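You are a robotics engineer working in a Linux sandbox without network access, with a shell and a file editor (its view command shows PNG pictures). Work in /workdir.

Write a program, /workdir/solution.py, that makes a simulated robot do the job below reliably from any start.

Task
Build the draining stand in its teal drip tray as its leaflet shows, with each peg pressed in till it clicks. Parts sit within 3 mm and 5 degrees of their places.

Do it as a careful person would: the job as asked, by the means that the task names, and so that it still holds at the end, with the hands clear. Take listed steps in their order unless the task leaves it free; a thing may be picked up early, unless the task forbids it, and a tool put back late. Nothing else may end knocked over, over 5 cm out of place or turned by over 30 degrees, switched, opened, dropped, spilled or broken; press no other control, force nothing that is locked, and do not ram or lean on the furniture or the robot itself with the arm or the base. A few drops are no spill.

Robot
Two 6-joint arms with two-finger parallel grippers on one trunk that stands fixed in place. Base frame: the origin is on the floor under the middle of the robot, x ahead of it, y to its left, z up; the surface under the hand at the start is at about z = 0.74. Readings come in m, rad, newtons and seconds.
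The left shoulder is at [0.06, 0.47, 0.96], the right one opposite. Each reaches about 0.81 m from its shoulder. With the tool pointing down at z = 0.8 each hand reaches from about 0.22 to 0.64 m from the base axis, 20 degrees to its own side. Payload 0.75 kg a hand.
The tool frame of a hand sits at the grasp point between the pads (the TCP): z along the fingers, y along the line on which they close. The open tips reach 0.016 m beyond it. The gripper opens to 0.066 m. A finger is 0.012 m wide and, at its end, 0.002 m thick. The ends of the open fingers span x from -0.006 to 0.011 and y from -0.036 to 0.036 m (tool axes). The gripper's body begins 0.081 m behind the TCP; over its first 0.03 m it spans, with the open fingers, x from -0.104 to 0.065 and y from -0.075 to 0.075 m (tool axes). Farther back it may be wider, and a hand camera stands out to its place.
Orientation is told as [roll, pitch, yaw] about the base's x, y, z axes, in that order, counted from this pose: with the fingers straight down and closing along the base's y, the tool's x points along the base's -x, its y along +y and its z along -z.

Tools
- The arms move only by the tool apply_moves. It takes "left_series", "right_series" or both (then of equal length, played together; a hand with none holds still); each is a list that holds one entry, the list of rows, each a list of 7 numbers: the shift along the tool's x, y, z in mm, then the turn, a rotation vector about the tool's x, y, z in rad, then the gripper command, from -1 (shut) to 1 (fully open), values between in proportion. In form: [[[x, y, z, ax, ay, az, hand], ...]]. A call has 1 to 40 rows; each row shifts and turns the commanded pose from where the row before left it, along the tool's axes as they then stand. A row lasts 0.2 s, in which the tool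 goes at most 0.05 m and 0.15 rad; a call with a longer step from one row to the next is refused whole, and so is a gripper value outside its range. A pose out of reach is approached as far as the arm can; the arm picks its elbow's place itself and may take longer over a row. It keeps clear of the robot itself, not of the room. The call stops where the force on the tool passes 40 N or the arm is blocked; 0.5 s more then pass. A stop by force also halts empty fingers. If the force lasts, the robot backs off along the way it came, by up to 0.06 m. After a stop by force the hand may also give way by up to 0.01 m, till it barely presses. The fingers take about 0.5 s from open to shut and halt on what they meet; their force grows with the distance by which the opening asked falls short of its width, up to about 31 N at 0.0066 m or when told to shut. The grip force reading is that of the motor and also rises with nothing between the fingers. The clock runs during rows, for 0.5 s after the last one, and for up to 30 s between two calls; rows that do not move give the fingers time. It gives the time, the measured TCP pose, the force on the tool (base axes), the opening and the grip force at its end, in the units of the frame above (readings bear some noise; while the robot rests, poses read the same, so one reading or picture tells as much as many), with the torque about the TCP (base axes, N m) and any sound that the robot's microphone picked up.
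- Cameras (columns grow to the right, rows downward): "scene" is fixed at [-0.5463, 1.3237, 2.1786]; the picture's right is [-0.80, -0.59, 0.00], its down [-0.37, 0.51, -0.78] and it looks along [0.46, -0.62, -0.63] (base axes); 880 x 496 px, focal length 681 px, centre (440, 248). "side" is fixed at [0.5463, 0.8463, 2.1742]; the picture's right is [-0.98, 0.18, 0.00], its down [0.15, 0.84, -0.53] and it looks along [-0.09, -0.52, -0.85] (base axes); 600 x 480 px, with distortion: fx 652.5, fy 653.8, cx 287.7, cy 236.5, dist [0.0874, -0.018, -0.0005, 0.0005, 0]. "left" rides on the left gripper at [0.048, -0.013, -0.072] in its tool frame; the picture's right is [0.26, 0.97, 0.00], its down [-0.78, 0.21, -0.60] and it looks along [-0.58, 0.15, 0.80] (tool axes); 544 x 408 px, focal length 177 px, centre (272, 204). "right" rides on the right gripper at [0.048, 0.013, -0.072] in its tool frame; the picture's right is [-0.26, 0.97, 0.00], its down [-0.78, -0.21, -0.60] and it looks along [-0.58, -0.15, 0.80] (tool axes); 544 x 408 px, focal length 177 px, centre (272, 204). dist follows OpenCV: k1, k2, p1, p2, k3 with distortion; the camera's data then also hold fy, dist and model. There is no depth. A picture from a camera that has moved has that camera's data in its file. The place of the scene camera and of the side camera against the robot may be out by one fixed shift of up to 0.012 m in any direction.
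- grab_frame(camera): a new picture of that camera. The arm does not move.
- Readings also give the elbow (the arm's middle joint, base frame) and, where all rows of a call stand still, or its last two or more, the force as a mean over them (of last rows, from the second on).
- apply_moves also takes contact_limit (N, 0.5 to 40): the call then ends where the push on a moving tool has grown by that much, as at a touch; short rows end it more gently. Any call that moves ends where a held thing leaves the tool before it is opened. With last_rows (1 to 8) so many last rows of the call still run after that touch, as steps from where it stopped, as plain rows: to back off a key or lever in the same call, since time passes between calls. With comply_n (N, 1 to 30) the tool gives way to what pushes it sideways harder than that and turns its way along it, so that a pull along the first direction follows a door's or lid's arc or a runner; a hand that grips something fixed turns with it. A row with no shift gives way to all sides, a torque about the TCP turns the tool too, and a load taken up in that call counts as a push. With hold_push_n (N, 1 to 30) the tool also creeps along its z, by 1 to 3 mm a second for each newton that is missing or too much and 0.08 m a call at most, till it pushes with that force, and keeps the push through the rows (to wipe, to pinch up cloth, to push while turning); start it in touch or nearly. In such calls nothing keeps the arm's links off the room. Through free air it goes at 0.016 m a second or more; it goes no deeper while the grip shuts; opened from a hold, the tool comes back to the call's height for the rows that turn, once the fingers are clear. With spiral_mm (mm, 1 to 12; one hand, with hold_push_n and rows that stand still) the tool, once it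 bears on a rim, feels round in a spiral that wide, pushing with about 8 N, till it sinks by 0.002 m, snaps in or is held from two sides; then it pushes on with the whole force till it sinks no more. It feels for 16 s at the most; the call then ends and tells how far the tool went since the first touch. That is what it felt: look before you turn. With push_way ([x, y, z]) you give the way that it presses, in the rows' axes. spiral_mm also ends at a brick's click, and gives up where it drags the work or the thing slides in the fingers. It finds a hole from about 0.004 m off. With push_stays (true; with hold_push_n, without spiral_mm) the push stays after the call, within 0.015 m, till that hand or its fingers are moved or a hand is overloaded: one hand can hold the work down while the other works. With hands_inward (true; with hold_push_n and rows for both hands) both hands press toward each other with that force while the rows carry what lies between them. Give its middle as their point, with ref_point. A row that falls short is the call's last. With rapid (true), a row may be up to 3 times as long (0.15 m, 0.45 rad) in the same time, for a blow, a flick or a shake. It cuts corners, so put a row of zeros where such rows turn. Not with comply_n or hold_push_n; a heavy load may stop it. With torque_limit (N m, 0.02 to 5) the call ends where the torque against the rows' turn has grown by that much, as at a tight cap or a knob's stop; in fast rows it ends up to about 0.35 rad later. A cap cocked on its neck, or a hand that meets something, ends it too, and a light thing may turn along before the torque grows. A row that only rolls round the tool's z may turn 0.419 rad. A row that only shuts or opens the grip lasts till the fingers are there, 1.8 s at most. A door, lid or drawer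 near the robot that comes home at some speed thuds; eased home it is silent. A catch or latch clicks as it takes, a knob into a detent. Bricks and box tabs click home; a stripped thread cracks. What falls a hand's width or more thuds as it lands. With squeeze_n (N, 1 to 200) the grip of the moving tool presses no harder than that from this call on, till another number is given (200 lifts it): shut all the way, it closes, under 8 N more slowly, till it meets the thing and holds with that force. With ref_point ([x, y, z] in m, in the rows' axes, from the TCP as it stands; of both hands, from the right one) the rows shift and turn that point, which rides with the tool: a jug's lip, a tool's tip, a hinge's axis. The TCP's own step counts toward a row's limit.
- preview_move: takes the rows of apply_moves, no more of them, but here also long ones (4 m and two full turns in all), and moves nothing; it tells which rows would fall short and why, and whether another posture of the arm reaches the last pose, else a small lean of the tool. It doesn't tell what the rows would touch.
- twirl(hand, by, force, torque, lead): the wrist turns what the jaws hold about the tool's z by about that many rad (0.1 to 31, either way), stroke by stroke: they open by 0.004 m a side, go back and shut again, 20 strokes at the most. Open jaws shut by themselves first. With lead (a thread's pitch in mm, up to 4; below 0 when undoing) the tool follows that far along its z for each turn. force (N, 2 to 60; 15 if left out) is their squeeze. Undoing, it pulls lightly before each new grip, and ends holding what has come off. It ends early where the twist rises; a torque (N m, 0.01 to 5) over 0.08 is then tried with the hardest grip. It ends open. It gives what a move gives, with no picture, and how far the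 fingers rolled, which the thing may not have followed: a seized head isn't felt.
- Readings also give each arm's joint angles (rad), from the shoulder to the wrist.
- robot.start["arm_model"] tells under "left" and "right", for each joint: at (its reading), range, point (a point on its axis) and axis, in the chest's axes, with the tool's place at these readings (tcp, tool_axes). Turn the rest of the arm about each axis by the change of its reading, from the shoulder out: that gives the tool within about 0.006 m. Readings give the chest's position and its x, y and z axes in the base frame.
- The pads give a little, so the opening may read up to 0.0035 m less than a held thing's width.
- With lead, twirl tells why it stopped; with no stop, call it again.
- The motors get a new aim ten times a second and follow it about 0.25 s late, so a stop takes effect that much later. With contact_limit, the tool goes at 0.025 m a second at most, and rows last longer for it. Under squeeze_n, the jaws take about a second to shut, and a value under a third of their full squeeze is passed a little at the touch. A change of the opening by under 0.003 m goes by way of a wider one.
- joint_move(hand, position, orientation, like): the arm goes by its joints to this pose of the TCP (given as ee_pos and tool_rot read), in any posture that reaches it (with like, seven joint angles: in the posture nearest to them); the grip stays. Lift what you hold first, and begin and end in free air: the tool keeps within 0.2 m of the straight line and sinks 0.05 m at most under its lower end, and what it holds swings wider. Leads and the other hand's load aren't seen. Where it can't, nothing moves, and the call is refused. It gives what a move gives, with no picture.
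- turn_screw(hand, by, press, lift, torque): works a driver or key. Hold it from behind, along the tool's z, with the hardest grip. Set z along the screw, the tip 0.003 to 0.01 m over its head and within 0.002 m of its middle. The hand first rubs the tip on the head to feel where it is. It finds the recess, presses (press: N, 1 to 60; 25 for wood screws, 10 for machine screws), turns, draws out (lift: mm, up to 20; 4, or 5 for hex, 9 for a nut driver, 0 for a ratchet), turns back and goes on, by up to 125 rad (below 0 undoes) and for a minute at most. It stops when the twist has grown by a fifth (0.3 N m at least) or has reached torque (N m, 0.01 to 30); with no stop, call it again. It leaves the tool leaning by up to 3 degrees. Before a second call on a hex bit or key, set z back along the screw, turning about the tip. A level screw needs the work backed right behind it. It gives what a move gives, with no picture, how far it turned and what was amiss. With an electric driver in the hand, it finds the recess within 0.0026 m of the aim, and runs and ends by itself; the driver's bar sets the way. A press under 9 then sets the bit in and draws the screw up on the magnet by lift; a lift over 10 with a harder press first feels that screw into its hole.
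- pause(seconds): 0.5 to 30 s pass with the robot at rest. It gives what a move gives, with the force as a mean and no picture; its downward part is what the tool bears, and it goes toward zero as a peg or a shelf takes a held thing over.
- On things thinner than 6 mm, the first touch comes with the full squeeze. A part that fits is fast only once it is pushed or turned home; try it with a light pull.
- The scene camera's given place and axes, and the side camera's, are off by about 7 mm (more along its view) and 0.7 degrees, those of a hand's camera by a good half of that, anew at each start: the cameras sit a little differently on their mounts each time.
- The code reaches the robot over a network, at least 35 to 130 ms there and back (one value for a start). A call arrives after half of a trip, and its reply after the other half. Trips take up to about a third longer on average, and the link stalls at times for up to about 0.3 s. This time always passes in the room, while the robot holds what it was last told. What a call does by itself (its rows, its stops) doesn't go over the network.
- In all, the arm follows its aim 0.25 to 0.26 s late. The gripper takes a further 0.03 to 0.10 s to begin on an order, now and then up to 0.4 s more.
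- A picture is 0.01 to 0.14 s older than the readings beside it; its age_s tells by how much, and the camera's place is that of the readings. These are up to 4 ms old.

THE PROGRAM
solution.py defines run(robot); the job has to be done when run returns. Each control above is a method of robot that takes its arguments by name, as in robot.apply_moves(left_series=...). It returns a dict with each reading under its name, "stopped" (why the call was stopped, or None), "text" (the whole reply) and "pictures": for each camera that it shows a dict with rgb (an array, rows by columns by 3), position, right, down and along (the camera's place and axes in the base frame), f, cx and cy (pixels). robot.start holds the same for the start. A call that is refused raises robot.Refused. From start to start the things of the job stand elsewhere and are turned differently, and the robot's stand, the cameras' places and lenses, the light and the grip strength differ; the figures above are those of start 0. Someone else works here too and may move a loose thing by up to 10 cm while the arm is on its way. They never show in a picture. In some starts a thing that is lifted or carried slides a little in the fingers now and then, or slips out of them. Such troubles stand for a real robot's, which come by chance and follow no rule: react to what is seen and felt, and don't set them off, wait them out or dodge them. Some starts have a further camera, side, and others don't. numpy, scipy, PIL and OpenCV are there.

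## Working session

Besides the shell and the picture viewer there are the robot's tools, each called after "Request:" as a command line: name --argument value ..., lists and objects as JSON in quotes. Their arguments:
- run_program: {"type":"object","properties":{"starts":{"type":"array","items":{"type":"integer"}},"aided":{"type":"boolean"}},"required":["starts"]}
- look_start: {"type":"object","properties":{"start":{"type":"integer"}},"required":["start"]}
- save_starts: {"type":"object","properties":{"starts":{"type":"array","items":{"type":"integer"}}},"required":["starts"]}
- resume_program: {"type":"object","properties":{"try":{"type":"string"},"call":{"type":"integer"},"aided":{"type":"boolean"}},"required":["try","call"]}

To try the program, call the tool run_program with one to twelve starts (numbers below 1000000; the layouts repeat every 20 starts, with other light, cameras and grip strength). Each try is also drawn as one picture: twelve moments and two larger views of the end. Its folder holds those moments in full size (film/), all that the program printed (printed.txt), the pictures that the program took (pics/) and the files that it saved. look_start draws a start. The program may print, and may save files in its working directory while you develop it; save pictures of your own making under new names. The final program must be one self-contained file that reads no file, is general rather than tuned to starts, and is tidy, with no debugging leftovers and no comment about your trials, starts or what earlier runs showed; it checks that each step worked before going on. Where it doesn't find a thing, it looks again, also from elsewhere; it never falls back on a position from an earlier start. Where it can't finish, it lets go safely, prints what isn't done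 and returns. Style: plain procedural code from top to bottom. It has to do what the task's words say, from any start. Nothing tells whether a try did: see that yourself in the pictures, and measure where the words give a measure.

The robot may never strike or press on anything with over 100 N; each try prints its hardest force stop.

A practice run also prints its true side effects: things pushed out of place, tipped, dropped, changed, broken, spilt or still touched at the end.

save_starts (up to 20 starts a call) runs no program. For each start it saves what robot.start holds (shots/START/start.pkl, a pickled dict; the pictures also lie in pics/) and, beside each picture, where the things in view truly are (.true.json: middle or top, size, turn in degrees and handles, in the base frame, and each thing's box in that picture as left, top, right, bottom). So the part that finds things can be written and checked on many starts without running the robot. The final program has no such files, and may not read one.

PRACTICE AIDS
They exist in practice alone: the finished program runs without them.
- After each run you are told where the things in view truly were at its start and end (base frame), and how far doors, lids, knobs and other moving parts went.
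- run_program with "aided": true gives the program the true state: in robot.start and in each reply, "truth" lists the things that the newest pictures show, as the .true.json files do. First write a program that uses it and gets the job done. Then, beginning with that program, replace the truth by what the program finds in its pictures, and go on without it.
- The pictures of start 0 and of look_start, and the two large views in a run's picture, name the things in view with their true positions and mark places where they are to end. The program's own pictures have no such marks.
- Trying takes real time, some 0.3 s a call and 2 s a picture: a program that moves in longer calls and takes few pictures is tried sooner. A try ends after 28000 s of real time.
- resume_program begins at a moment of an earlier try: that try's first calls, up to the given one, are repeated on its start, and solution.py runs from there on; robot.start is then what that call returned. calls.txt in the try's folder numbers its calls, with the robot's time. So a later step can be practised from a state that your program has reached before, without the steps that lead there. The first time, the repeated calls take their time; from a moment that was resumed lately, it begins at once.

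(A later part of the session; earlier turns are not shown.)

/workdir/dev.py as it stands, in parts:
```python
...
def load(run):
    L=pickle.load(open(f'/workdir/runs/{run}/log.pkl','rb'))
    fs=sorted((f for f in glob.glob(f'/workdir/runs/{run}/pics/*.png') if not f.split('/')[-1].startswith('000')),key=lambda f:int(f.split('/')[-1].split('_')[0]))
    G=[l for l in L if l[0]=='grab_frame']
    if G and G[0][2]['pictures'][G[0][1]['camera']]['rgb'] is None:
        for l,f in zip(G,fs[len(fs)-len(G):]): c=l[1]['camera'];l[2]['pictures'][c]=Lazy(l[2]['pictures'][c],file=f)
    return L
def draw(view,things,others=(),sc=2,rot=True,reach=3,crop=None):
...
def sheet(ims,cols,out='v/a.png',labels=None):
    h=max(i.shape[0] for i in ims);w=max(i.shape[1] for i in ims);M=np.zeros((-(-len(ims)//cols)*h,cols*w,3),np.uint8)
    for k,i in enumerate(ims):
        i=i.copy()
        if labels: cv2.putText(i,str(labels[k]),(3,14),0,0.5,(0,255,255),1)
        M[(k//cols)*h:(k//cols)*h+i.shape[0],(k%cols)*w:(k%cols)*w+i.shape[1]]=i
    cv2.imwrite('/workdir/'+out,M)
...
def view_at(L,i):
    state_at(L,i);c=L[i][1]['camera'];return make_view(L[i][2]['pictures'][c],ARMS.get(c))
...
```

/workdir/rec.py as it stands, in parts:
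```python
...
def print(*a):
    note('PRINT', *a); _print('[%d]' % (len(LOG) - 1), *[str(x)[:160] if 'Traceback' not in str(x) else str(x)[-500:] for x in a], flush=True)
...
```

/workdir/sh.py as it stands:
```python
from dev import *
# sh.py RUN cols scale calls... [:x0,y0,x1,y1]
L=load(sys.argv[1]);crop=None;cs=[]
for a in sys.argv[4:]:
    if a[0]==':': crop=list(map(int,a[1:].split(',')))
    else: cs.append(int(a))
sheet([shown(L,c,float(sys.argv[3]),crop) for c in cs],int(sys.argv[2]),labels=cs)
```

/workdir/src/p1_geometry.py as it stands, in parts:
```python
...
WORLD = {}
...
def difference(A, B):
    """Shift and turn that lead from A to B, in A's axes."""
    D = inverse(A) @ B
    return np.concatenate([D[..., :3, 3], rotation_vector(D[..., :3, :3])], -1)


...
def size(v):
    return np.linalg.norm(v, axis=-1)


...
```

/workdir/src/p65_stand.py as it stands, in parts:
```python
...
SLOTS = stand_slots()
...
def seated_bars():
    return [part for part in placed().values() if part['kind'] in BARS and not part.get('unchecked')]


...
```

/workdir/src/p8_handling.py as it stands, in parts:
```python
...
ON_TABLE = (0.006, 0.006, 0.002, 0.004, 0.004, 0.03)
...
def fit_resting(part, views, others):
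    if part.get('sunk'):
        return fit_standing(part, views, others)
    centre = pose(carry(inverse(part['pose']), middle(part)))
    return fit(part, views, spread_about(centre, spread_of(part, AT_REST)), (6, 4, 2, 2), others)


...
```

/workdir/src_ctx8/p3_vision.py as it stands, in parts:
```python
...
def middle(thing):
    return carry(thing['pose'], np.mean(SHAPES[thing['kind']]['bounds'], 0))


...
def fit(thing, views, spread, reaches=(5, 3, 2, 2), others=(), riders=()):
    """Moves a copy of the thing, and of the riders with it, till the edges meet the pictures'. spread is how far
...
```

```bash
cd /workdir; grep -n "grab" runs/043_start65/calls.txt | awk '$1+0>=95 && $1+0<=135' | head -30; python3 sh.py 043_start65 2 1.6 110 114 119 121; grep -n "SEATED\|HEIGHT\|PRINT\|PLAN" runs/043_start67/notes.txt | head -40 | cut -c1-140;  grep -n "SEATED\|HEIGHT\|PRINT\|PLAN" runs/043_start76/notes.txt | head -24 | cut -c1-140
```

```text
95:95 255.3 s grab_frame
97:97 258.2 s grab_frame
100:100 263.3 s grab_frame
102:102 266.9 s grab_frame
104:104 269.9 s grab_frame
111:111 290.6 s grab_frame
115:115 296.6 s grab_frame
120:120 304.4 s grab_frame
122:122 307.2 s grab_frame
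124:124 310.1 s grab_frame
127:127 315.2 s grab_frame
129:129 319.0 s grab_frame
131:131 321.8 s grab_frame
134:134 328.8 s grab_frame
18:[88] PLAN bearer None left cost 1.32 handovers 0
32:[110] HEIGHT [  0.8  -0.1   0.7  -9.8 -14.4   4.1] F 5.85
34:[114] SEATED 0 1.3 [ 1.   0.   0.2 -5.3 -4.3  3.7]
35:[114] PLAN bearer None left cost 3.02 handovers 1
57:[153] HEIGHT [ 1.1  0.6  2.6 -3.5 -2.1 -7.8] F 12.9
62:[164] HEIGHT [ 0.9 -0.2  4.2 -9.7 -8.1 -4.6] F 12.13
67:[175] HEIGHT [  0.9  -0.6   4.2  -3.  -10.7 -10.2] F 15.68
72:[186] HEIGHT [  1.4   0.4   3.1  -7.6 -19.9  -4. ] F 14.99
77:[197] HEIGHT [  2.4   0.3   8.7  -4.1 -74.7   1.4] F 14.6
78:[198] PRINT Setback: the bearer does not go into its place
87:[212] HEIGHT [  1.2  -0.6   6.    2.8 -16.6  -6.3] F 14.17
92:[222] HEIGHT [ 1.7  0.2  4.5 20.8  4.   5.2] F 10.77
97:[232] HEIGHT [ 2.3  0.9  5.9  1.4 -8.2 13.5] F 10.22
102:[242] HEIGHT [  1.8  -0.3   6.2 -12.9  -9.8  -2.9] F 13.47
107:[252] HEIGHT [  2.8   1.    6.9  -6.1 -14.2  14.9] F 13.66
108:[253] PRINT Setback: the bearer does not go into its place
117:[268] HEIGHT [  1.2   0.3   4.1   2.5 -10.8  -6.8] F 6.92
122:[279] HEIGHT [ 1.6  0.7  4.2  8.9 -8.6 -2. ] F 8.62
127:[291] HEIGHT [ 1.4  0.9  3.1 -6.2 -5.1  7.1] F 12.23
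132:[303] HEIGHT [  1.9   1.    5.9  -6.5 -25.1   0.3] F 14.25
137:[316] HEIGHT [  1.9   1.2   6.9  -2.9 -43.8  12.6] F 18.28
138:[317] PRINT Setback: the bearer does not go into its place
147:[334] HEIGHT [ -0.3  -1.1   5.1   3.9 -35.3 -12.3] F 7.81
152:[345] HEIGHT [ -0.1  -0.9   4.2  -1.6 -25.6 -11.2] F 4.89
157:[357] HEIGHT [  0.1  -0.4   5.3  -4.8 -37.8  -5.9] F 5.76
162:[370] HEIGHT [ -0.2  -0.6   4.1  -8.9 -16.    0.4] F 8.95
167:[383] HEIGHT [  2.8  -0.9   7.3   3.2 -61.5  -9. ] F 7.82
168:[384] PRINT Setback: the bearer does not go into its place
179:[423] PLAN bearer None left cost 3.96 handovers 1
201:[462] HEIGHT [ 0.9  0.9  0.6 -1.6 -9.3 -3.3] F 8.06
203:[466] SEATED 1 1.75 [ 0.8  1.  -0.6 -1.4 -2.  -3. ]
204:[466] PLAN plate rail None left cost 1.59 handovers 0
210:[476] PRINT REPLY ['stopped in row 13 (left hand): the held thing left the tool; the commanded pose is now the measured one']
211:[476] PRINT Setback: the left arm was stopped: stopped in row 13 (left hand): the held thing left the tool; the commanded pose is now th
212:[476] PRINT Setback: the plate rail has slipped out of the fingers
214:[491] PLAN plate rail None left cost 1.89 handovers 0
231:[516] HEIGHT [ -1.2   0.2  -2.   -8.5 -12.5  -2.9] F 7.18
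233:[520] SEATED 2 2.32 [ -0.3  -1.5  -0.8 -11.7  -6.9  -1.7]
234:[520] PLAN plate rail None left cost 2.61 handovers 1
259:[562] HEIGHT [  0.8  -0.2  -1.3 -15.3   7.1   1.6] F 9.82
18:[87] PLAN bearer None left cost 1.05 handovers 0
20:[90] PRINT Setback: the bearer is not where it was
22:[106] PLAN bearer None left cost 3.23 handovers 1
36:[129] HEIGHT [-0.7  0.3  1.8  3.  24.1  6.3] F 4.9
38:[133] SEATED 0 4.68 [-1.   0.6  2.1 -0.8 26.2  2.2]
39:[133] PRINT Setback: the bearer is not seated
40:[135] PLAN bearer None left cost 1.51 handovers 0
54:[154] HEIGHT [-1.5  3.1 27.2  7.   3.6 -2.8] F 16.1
59:[161] HEIGHT [-0.9  3.8 27.5  7.3  3.3  6.6] F 17.52
64:[168] HEIGHT [-0.8  3.4 26.9  6.9  4.9  3.8] F 18.22
69:[175] HEIGHT [-0.8  3.9 27.1  7.3  5.8  8.2] F 18.26
74:[181] HEIGHT [-1.   4.7 27.  12.3  4.5 -7.1] F 21.21
75:[182] PRINT Setback: the bearer does not go into its place
84:[192] HEIGHT [ 0.1  1.2 26.8  0.8  8.   1.5] F 25.37
89:[198] HEIGHT [ 0.2  1.5 27.5  7.5  4.   3.5] F 27.89
94:[211] HEIGHT [ -1.7   1.5   1.6  -4.5 -20.4  -1.2] F 22.1
96:[215] SEATED 0 3.98 [  0.2   1.1   1.7  -2.9 -22.8   0.7]
97:[215] PLAN bearer None right cost 2.22 handovers 0
99:[219] PRINT Setback: the bearer is not where it was
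102:[241] PLAN bearer None right cost 1.68 handovers 0
116:[262] HEIGHT [ 1.2 -0.2 -0.2  6.8 -0.5 -3.9] F 3.32
118:[266] SEATED 1 0.38 [ 0.  -0.1  0.1  2.4  1.1 -2.6]
119:[266] PLAN plate rail None left cost 1.8 handovers 0
136:[291] HEIGHT [-0.1  0.3 -0.7 -0.8  1.3 -2.2] F 3.81Traceback (most recent call last):
  File "/workdir/sh.py", line 7, in <module>
    sheet([shown(L,c,float(sys.argv[3]),crop) for c in cs],int(sys.argv[2]),labels=cs)
           ~~~~~^^^^^^^^^^^^^^^^^^^^^^^^^^^^^
  File "/workdir/dev.py", line 71, in shown
    v=view_at(L,i)
  File "/workdir/dev.py", line 69, in view_at
    state_at(L,i);c=L[i][1]['camera'];return make_view(L[i][2]['pictures'][c],ARMS.get(c))
                    ~~~~~~~^^^^^^^^^^
KeyError: 'camera'
```

```bash
cd /workdir; python3 sh.py 043_start65 2 1.7 111 115 120 124; python3 - <<'E'
import pickle
L=pickle.load(open('runs/043_start67/log.pkl','rb'))
print([i for i,l in enumerate(L[:260]) if l[0]=='grab_frame' and i>110])
E
```

```text
[114, 117, 119, 121, 124, 129, 131, 133, 135, 140, 143, 145, 153, 156, 164, 167, 175, 178, 186, 189, 197, 201, 203, 205, 212, 215, 222, 225, 232, 235, 242, 245, 252, 257, 259]
```

View /workdir/v/a.png

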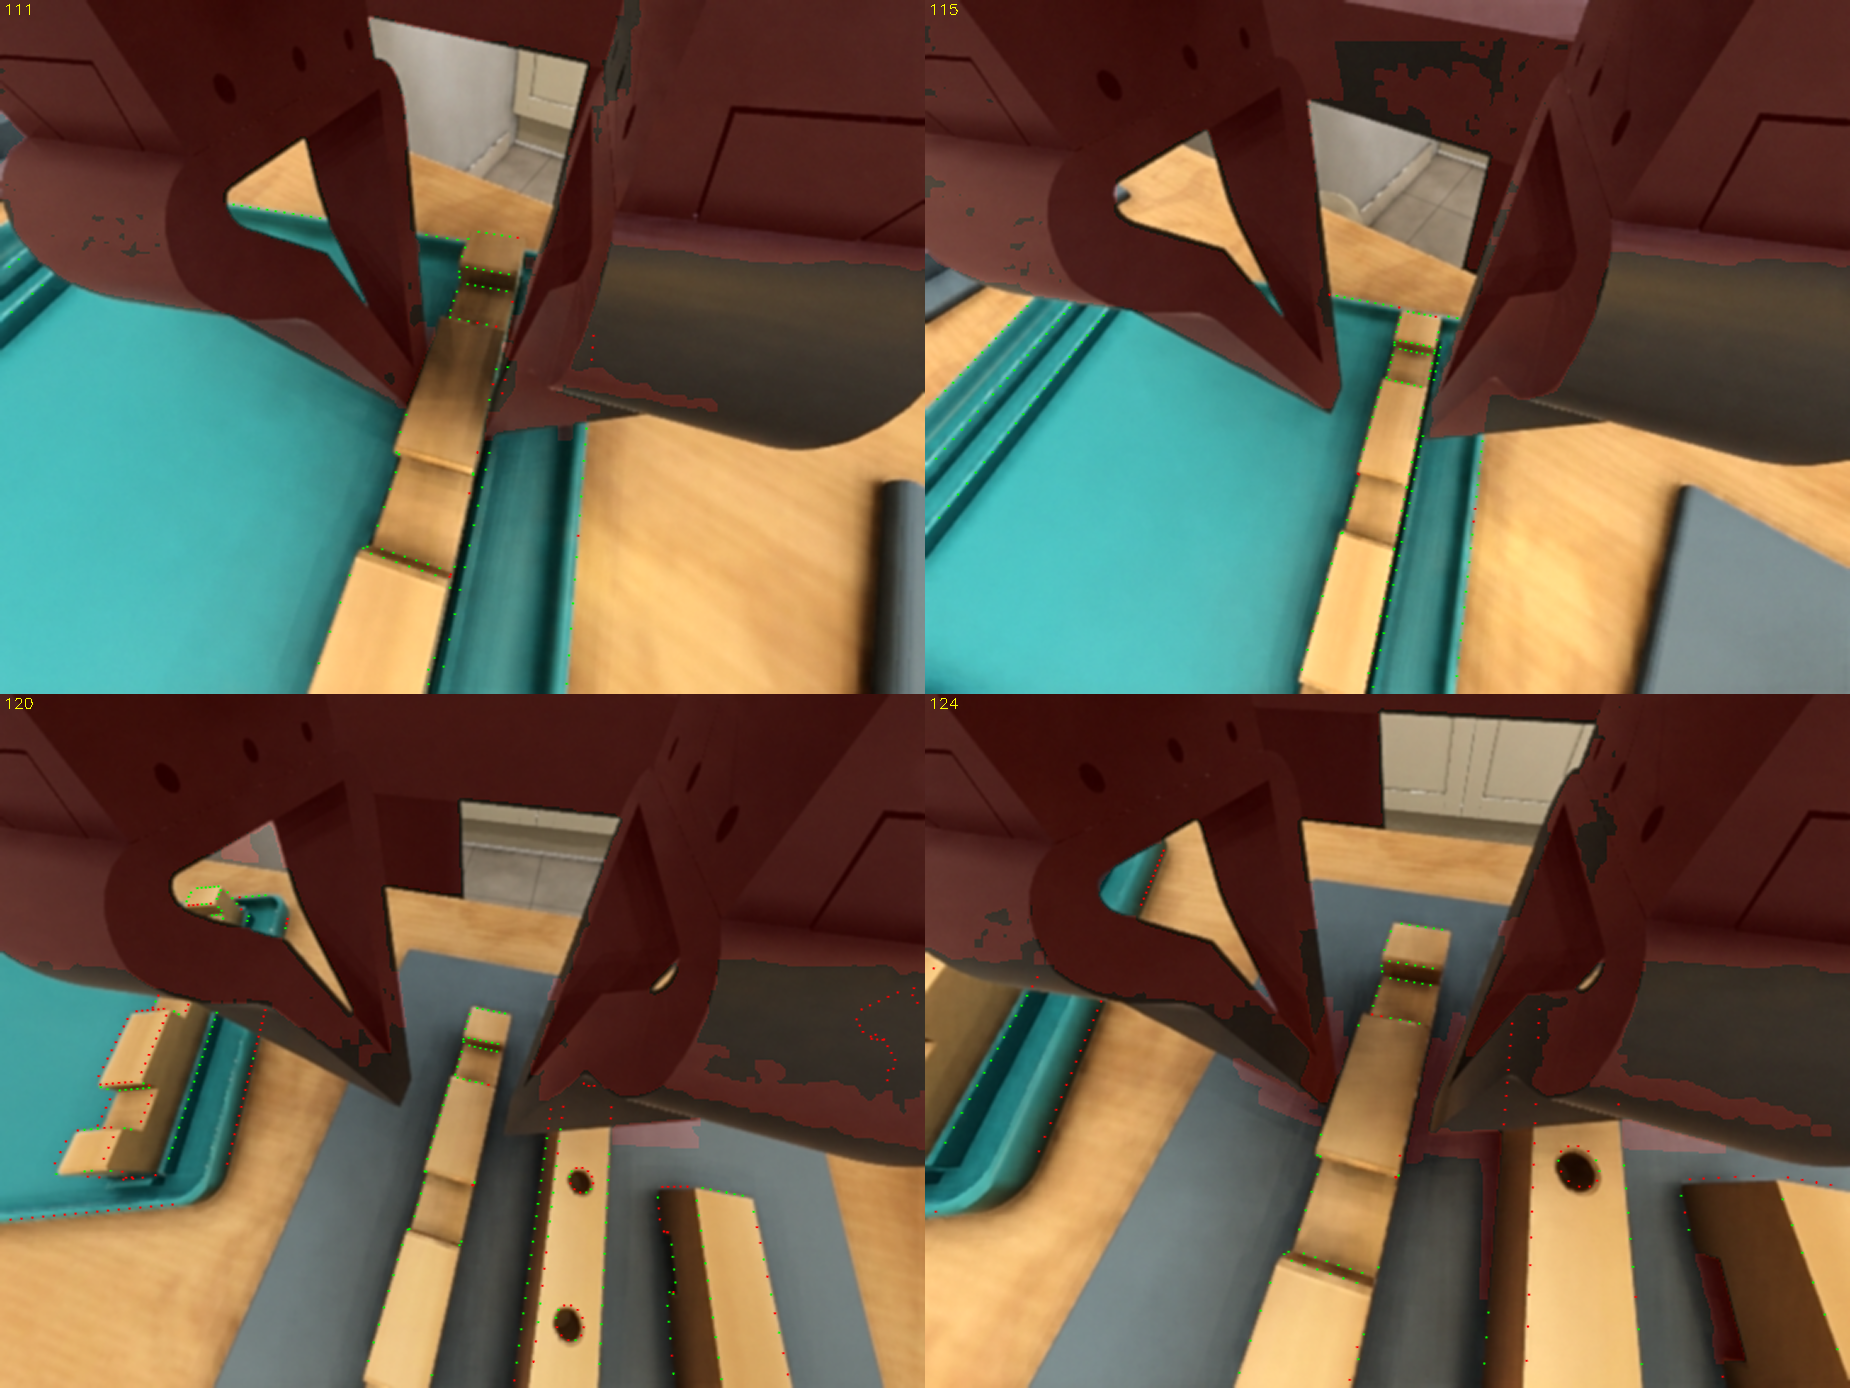

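```bash
cd /workdir; cat > t52.py <<'E'
from dev import *
run=sys.argv[1];slot=int(sys.argv[2]);cs=[int(a) for a in sys.argv[3:]]
L=load(run)
ims=[]
for c in cs:
    v=view_at(L,c)
    tray=WORLD['tray']
    t=fit(tray,[v],ON_TABLE,(6,4,2,2),WORLD['things'],seated_bars())
    T=t['pose']@SLOTS[slot]['seat']
    bar=dict(kind=SLOTS[slot]['kind'],pose=T)
    others=[o for o in WORLD['things'] if size(middle(o)-middle(bar))>0.02]
    f=fit_resting(bar,[v],others)
    f0=fit(bar,[v],(0.001,0.001,0.0002,0.002,0.002,0.006),(3,2,2),others)
    print(c,t['met'],t['marks'],'free',f['met'],f['marks'],difference(T,f['pose'])*1000,'fixed',f0['met'],difference(T,f0['pose'])*1000)
    ims.append(draw(v,[t,f0],others,2))
sheet(ims,2,labels=cs)
E
python3 t52.py 043_start65 0 115 120 122 127 129 131; python3 - <<'E'
import cv2
from dev import *
L=load('043_start65')
ims=[]
for c,crop in ((120,(390,100,544,290)),(122,(390,100,544,330)),(127,(370,100,544,330))):
    v=view_at(L,c); ims.append(draw(v,[],[],4,crop=crop))
sheet(ims,3,'v/b.png')
E
```

```text
115 0.9224137931034483 116 free 0.9714285714285714 70 [ 0.49 -0.7   1.73  1.04 -4.47  3.2 ] fixed 0.9310344827586207 [-0.08 -0.66  0.11 -0.05  0.4   2.84]
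120 0.7164179104477612 67 free 0.9514251306153133 104 [-0.47 -2.12  0.03 -3.82 -1.73  4.07] fixed 0.9507901060940607 [-0.47 -1.93  0.07 -0.17 -0.18  1.69]
122 0.5737704918032787 61 free 0.8311688311688312 77 [-0.54 -1.52  0.37 -1.93 -0.86  1.13] fixed 0.8354430379746836 [-0.65 -1.72  0.12 -0.02 -0.3  -1.16]
127 0.6440677966101694 59 free 0.8608916084616564 86 [-0.55 -1.98  0.14 -3.83 -0.98  3.7 ] fixed 0.8821551944088332 [-0.56 -1.76  0.1  -0.19 -0.22 -0.5 ]
129 0.8712871287128713 101 free 1.0 1 [-0.   -0.4   0.    0.01 -0.   -0.24] fixed 1.0 [-0.   -0.38  0.    0.02 -0.   -0.5 ]
131 0.826225659945343 79 free 0.8333333333333334 24 [-0.04 -0.68 -0.18  1.07  1.05 -0.44] fixed 0.8333333333333334 [-0.05 -0.69 -0.02  0.1  -0.07 -0.62]
```

View /workdir/v/b.png

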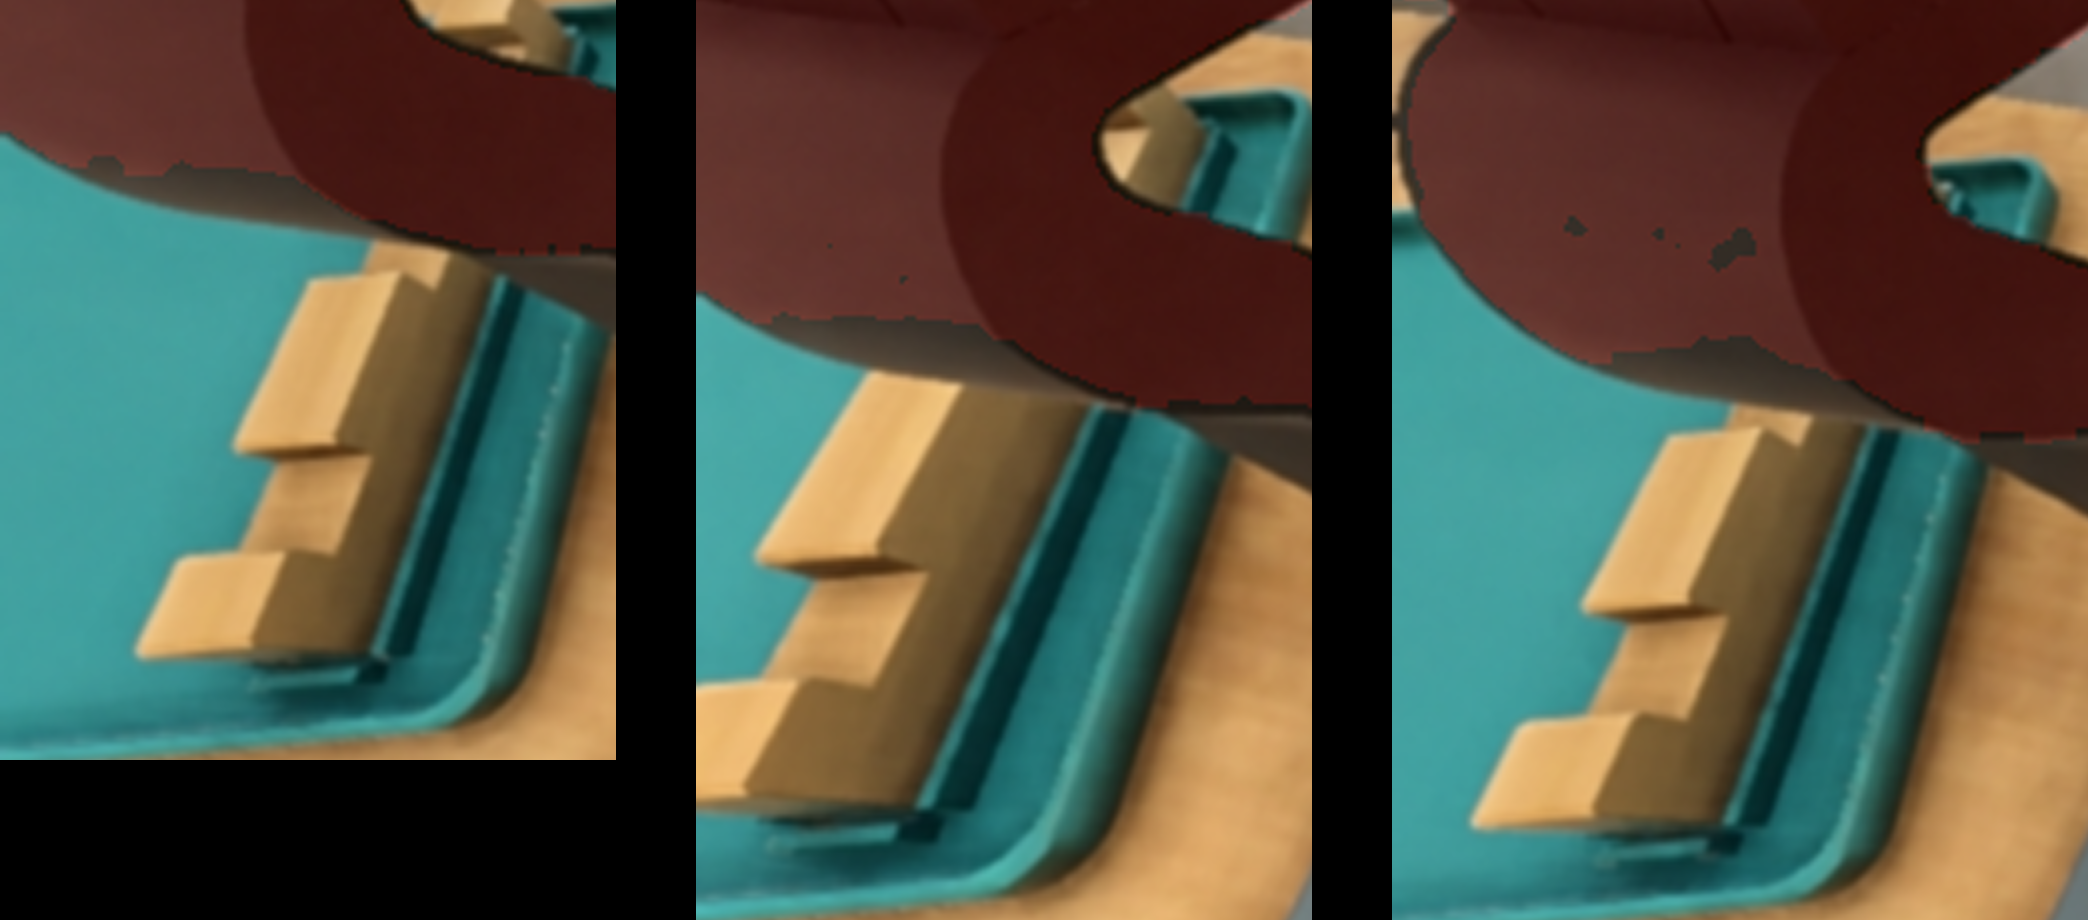

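```bash
cd /workdir; python3 sh.py 043_start67 2 1.8 145 153 164 212; awk -F'[][]' '$2>=114 && $2<=215' runs/043_start67/notes.txt | cut -c1-150
```

```text
[114] stand 1.0 175 [ 0.2 -0.6 -0.3 -0.9 -0.4 -0.2]
[114] SEATED 0 1.3 [ 1.   0.   0.2 -5.3 -4.3  3.7]
[114] PLAN bearer None left cost 3.02 handovers 1
[117] part 1.0 69 1.0 [-0.1  0.  -0.9 -1.  -0.6  0.3]
[119] part 0.96 142 0.93 [-0.  -0.1 -0.1  0.8 -1.7 -0.7]
[121] part 0.9 208 0.87 [-0.   0.   0.   0.4 -1.6  0.2]
[121] miss [-0.8 -1.3  0.6  3.4 -1.5  0.5]
[122] closed 19.2 of 20.0
[124] load 0 0.97 68 [-0.5  0.6  0.8  0.2 11.7 -5.9]
[124] BRING 1 left cost 2.79 handover
[129] load 0 0.96 67 [-0.1  0.2 -0.4  0.1 -5.2 -0.6]
[131] part 0.91 56 0.91 [ 1.5  0.1 -1.3 -0.5 -7.1  0.5]
[133] part 0.94 99 0.98 [  0.6  -0.2   1.3  -0.3 -50.1  -7.7]
[135] part 0.83 149 0.89 [-0.6  0.2 -1.2 -0.9 56.2  8.1]
[135] miss [-0.3  0.6  4.3 -5.5 56.6  9.9]
[136] closed 19.4 of 20.0
[140] load 0 0.88 41 [-0.7  1.1  1.6 -0.2 -4.  11.8]
[140] BRING 1 right cost 1.15 direct
[143] load 0 0.95 40 [ 0.1 -0.3  0.4  0.7 -7.4 -2.1]
[143] stand 0.74 134 [-0.5 -0.3 -0.  -4.   0.5 -4.1]
[145] load 0 1.0 40 [-0.  -0.  -0.1  0.3  0.9  0. ]
[145] stand 0.96 65 [-0.2  0.2 -0.9 -0.4  6.3  2.7]
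[153] load 0 1.0 31 [ 0.1 -0.5 -0.3 -0.2  0.6 -6.8]
[153] stand 1.0 46 [ 0.1  0.8 -0.6 -1.1  1.9  0.7]
[153] HEIGHT [ 1.1  0.6  2.6 -3.5 -2.1 -7.8] F 12.9
[156] load 0 1.0 39 [-0.1 -0.1  0.  -3.5  3.9 -0.7]
[156] stand 0.94 70 [-0.3 -0.4 -0.4  0.   1.5  1. ]
[164] load 0 0.95 40 [-0.2 -0.9  2.   1.2 -6.  -5.4]
[164] stand 1.0 44 [ 0.1  0.6 -0.6 -1.3  2.6 -1.1]
[164] HEIGHT [ 0.9 -0.2  4.2 -9.7 -8.1 -4.6] F 12.13
[167] load 0 1.0 39 [ 0.2  0.7 -2.5 -2.7 12.6  3.3]
[167] stand 0.98 66 [ 0.  -0.5 -0.6 -0.6  2.  -0.7]
[175] load 0 0.97 38 [ -0.3  -0.3   2.8   0.8 -17.9   1.1]
[175] stand 1.0 45 [-0.3  0.8 -0.5 -1.4  2.5  3. ]
[175] HEIGHT [  0.9  -0.6   4.2  -3.  -10.7 -10.2] F 15.68
[178] load 0 0.98 40 [ 0.2  0.7 -2.2 -0.2 10.1  4.4]
[178] stand 0.96 69 [ 0.2 -0.2 -0.4 -0.9  2.2  0.3]
[186] load 0 0.97 34 [ -0.1  -0.1   1.1  -1.5 -19.4  -4.2]
[186] stand 1.0 46 [-0.1  0.5 -0.8 -1.5  2.7 -0.3]
[186] HEIGHT [  1.4   0.4   3.1  -7.6 -19.9  -4. ] F 14.99
[189] load 0 0.92 40 [ -0.   -0.5   1.9   0.8 -15.9  -3.8]
[189] stand 0.92 72 [-0.2 -0.6 -0.4  0.   2.2  1.5]
[197] load 1 0.94 41 [  0.1  -0.    5.5   0.3 -58.4   3.1]
[197] stand 1.0 45 [ 0.6  0.6 -0.5 -1.5  2.9  0.8]
[197] HEIGHT [  2.4   0.3   8.7  -4.1 -74.7   1.4] F 14.6
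[198] PRINT Setback: the bearer does not go into its place
[201] load 0 0.81 58 [-0.  -0.2 -0.2 -4.7 -4.9 -1.3]
[201] BRING 1 right cost 1.15 direct
[203] load 1 0.9 42 [ 0.4  0.2 -1.3 -2.5 42.1  7.3]
[203] stand 0.76 131 [-0.1 -0.5 -0.5 -1.4  3.   0.5]
[205] load 0 0.91 43 [ 0.  -0.1  0.4  2.8 -4.   0.1]
[205] stand 0.87 62 [-0.   0.  -0.6 -0.4  2.  -0. ]
[212] load 0 0.93 41 [-0.1 -0.1  0.7 -0.3 -6.2 -0.9]
[212] stand 0.96 48 [-0.   0.5 -0.6 -0.8  3.4 -1.1]
[212] HEIGHT [  1.2  -0.6   6.    2.8 -16.6  -6.3] F 14.17
[215] load 0 0.89 54 [-0.2 -0.1  1.  10.3 -0.2  3.9]
[215] stand 0.96 57 [-0.2 -0.2 -0.6 -0.1  5.   1.7]
```

View /workdir/v/a.png

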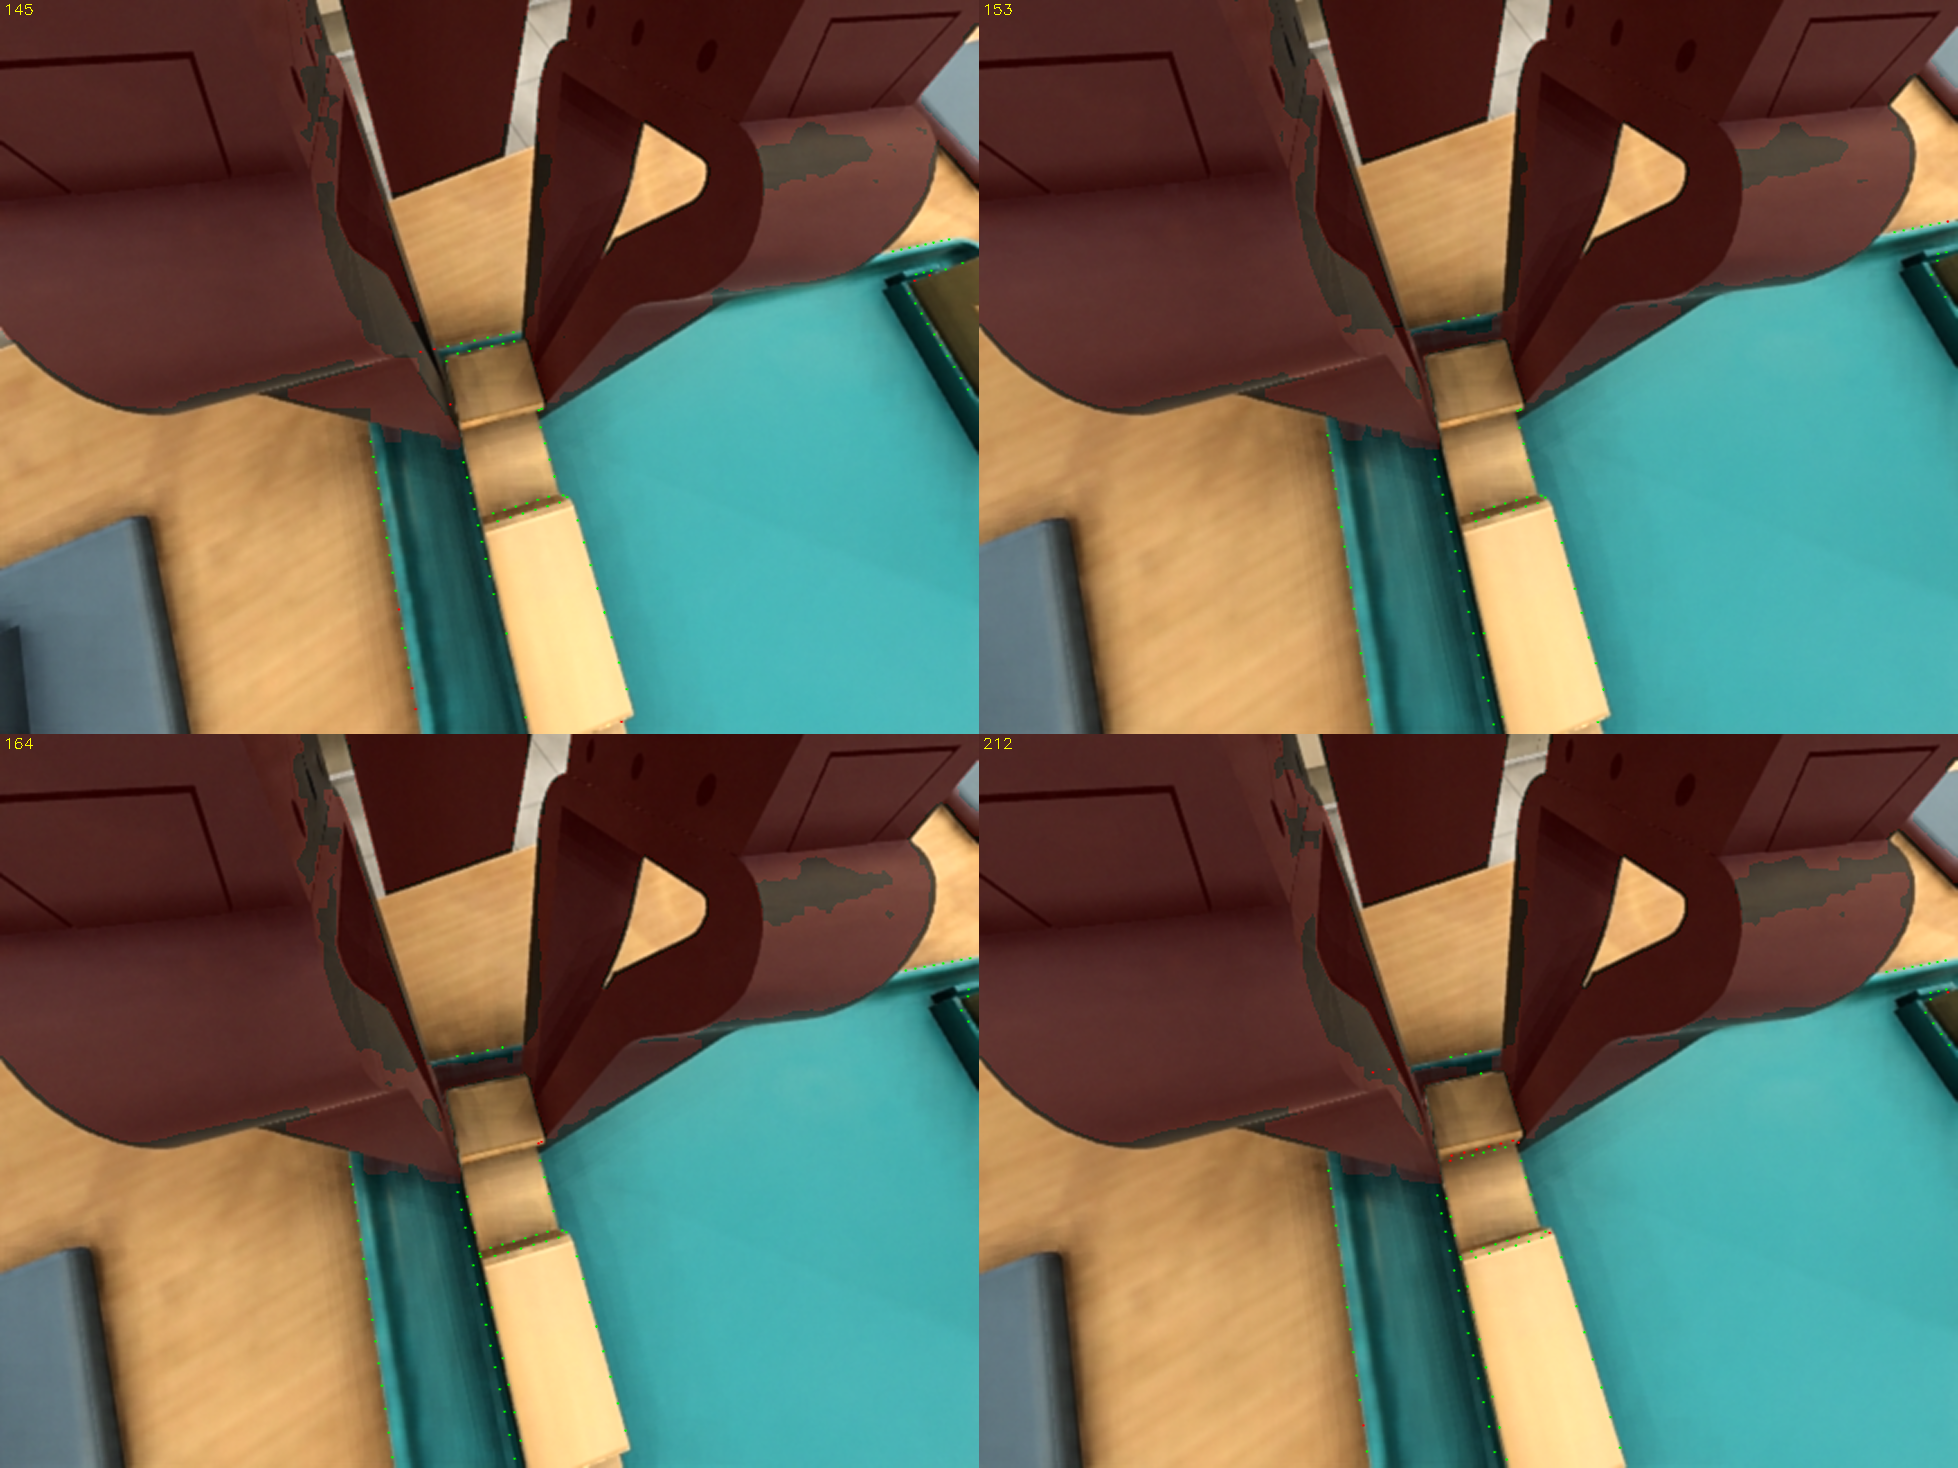

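```bash
cd /workdir; awk -F'[][]' '$2>=128 && $2<=280' runs/043_start69/notes.txt | cut -c1-150;  awk -F'[][]' '$2>=455 && $2<=500' runs/043_start69/notes.txt | cut -c1-150; grep -h FINAL runs/043_*/notes.txt runs/042_*/notes.txt | awk '$3<5{print $3,$4}' | sort -k2 -n | tail -8
```

```text
[128] stand 0.85 91 [-0.1  0.4 -0.  -1.1  4.5 -0.3]
[128] SEATED 0 1.04 [ 0.2  0.5 -0.7 -7.2 -0.  -1.3]
[128] PLAN bearer None left cost 3.47 handovers 1
[132] part 0.92 79 0.92 [ 0.1 -0.5 -0.2 -0.8  0.3 -0.9]
[134] part 0.93 157 0.93 [ 0.  -0.2 -0.   0.2 -0.5  0.5]
[136] part 0.91 238 0.91 [-0.2 -0.1  0.   0.5 -0.1 -0.2]
[136] miss [ 0.7 -0.  -0.3 -1.5  1.9 -5.6]
[137] closed 27.3 of 28.0
[139] load 0 0.91 77 [-0.1 -0.5  0.3  0.8 -2.9 -3.6]
[139] BRING 1 left cost 2.91 handover
[143] load 0 0.93 57 [ 0.1  0.4  0.2  1.5 -4.1 -1.3]
[146] part 0.76 100 0.76 [-0.8  1.7 -2.1 -0.9  5.3 12. ]
[148] part 0.73 212 0.66 [ 0.2  0.3  0.3 -0.   2.1 -3.8]
[150] part 0.69 335 0.6 [-0.   0.3 -0.2  0.9 -1.8 -2.3]
[150] miss [-0.1  0.9  0.6  0.2 -0.  -0.7]
[151] closed 19.3 of 20.0
[155] load 1 0.66 94 [ -0.6   1.3   0.1  -1.7   0.6 -10.8]
[155] BRING 1 right cost 1.18 direct
[157] load 0 0.81 98 [ 0.7 -0.1  0.2  0.7  0.4 -1.5]
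[157] stand 0.65 113 [-0.1 -0.5  0.5 -0.6 -0.8  0.2]
[159] load 1 0.74 97 [-0.  -0.1  0.2  2.7  1.6  1.9]
[159] stand 0.37 109 [ 0.8 -1.  -0.3  0.8  1.7 -1.2]
[159] PRINT Setback: the tray is not where it was
[178] stand 0.68 1276 [ 0.  -0.  -0.1  0.2  0.6 -0.1]
[178] BRING 1 right cost 1.64 direct
[180] load 1 0.79 101 [ 0.4 -0.2 -0.2 -2.9 -5.   4. ]
[180] stand 0.69 111 [-0.2 -0.6  0.7 -0.3  0.1 -0.2]
[182] load 1 0.79 100 [-0.   0.1 -0.1  1.1 -1.  -0.7]
[182] stand 0.53 122 [-0.2  0.3 -0.1 -2.1 -3.6  0.1]
[189] load 2 0.61 95 [-0.1  0.2 -0.   1.1  3.1  0.2]
[189] stand 0.39 118 [ 0.1  0.1 -0.2 -1.8 -4.4  1.3]
[189] PRINT Setback: the tray is not where it was
[208] stand 0.7 1411 [ 0.   0.  -0.1  1.5  0.6 -0. ]
[208] BRING 1 right cost 1.55 direct
[210] load 1 0.74 116 [ 0.2 -0.5  0.1 -3.1  3.1  7.2]
[210] stand 0.66 112 [-0.  -0.2  0.2 -0.1  0.3  2.3]
[212] load 1 0.75 115 [ 0.  -0.   0.2 -0.3  1.5  0.6]
[212] stand 0.44 104 [ 0.9 -0.3 -0.4  1.4  1.5  0.1]
[212] PRINT Setback: the tray is not where it was
[230] stand 0.78 1112 [ 0.   0.  -0.2  0.4  1.1 -0.1]
[230] BRING 1 right cost 1.69 direct
[232] load 1 0.75 114 [  0.3   0.1  -0.7  -3.  -10.3  -3. ]
[232] stand 0.69 99 [-0.3 -0.1  0.5 -0.5 -0.5  2.1]
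[234] load 1 0.77 113 [-0.1  0.1  0.1 -0.1  3.4  0.1]
[234] stand 0.59 110 [-0.1  0.3 -0.  -1.6 -4.3 -0.1]
[242] load 2 0.57 97 [ 0.   0.2 -0.1 -0.9 -7.  -2. ]
[242] stand 0.38 125 [-0.   2.1  0.1  0.5 -6.   5.7]
[242] PRINT Setback: the tray is not where it was
[260] stand 0.82 1397 [ 0.   0.  -0.   0.1  0.2  0.1]
[260] BRING 1 right cost 1.55 direct
[262] load 1 0.72 121 [ 0.1 -0.4  0.1 -1.   1.9  4.8]
[262] stand 0.71 99 [ 0.  -0.   0.4 -0.8 -0.6  2. ]
[264] load 1 0.78 118 [-0.1  0.1  0.3  1.9  3.1 -0.5]
[264] stand 0.51 86 [ 0.8 -0.6 -0.4  0.6  1.5  1.5]
[272] load 1 0.63 95 [ 0.   0.3  0.  -0.9  2.2 -2.2]
[272] stand 0.46 121 [ 0.   2.8 -1.   5.3  1.3 12.2]
[272] HEIGHT [  2.8   0.7   1.6  11.7  -4.1 -19.5] F 6.2
[276] stand 0.71 137 [ -0.8  -2.    0.4  -0.1  -1.5 -10.7]
[276] SEATED 1 2.69 [ 1.5  0.5  1.8  6.6 -0.8 -6.6]
[276] PLAN plate rail None left cost 2.61 handovers 1
[280] part 0.98 106 0.98 [ 0.1  0.  -0.9  0.6 -4.   0.6]
[458] load 0 0.82 44 [  3.2  -3.5   0.2 -34.7 -33.    0.1]
[458] stand 0.83 212 [ 0.   0.3  2.1  1.3  0.3 -0.9]
[458] supports [ 0.9 -0.9 -0. ]
[458] HEIGHT [ 3.   5.2 10.5] tilt [-18.2 -39.6] F -0.42 click False
[458]   press 7 [ 1.7  1.8 10.5] F -0.42 False
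[459]   press 10 [ 1.5  1.4 10. ] F 9.8 False
[460]   press 13 [1.4 1.4 9.6] F 13.09 False
[461]   press 16 [-0.4 -0.6  9.1] F 16.95 False
[462]   press 19 [-0.1 -1.7  8.6] F 19.41 False
[465] load 1 0.76 44 [  5.8  -5.9  -0.1 -58.5 -59.3   0.1]
[465] stand 0.78 241 [-0.2  0.1  2.4  1.3 -0.1  1. ]
[465] supports [ 1.2 -0.9 -0.1]
[465] HEIGHT [4.5 6.1 4.8] tilt [-55.9 -89.5] F -0.95 click False
[465] PEG 8 slot 6 level 4.83 click False
[471] stand 0.79 147 [-0.3  0.   3.1  0.6 -1.2 -0.8]
[471] supports [ 0.7 -0.9  0.1]
[471] part 0.3 62 0.3 [    0.4     0.1    -0.    107.    149.  -1682.6]
[471] PRINT Setback: the long peg is not where it was
[495] stand 0.7 6137 [ 1.4  0.8  0.3  0.8 -0.3 -0.8]
[495] FOUND long peg [495.8 -63.  791.4] met 0.78 up [10.  0.  0.]
[495] PLAN long peg 8 right cost 2.03 handovers 0
[498] part 0.76 67 0.76 [ 1.2 -0.  -1.  -2.9 -3.6 -0. ]
[500] part 0.77 135 0.79 [-0.7  0.2 -0.   0.7  0.6 -0. ]
2 2.5
0 2.59
0 2.76
4 2.76
4 2.76
0 2.87
4 3.02
1 3.06
```

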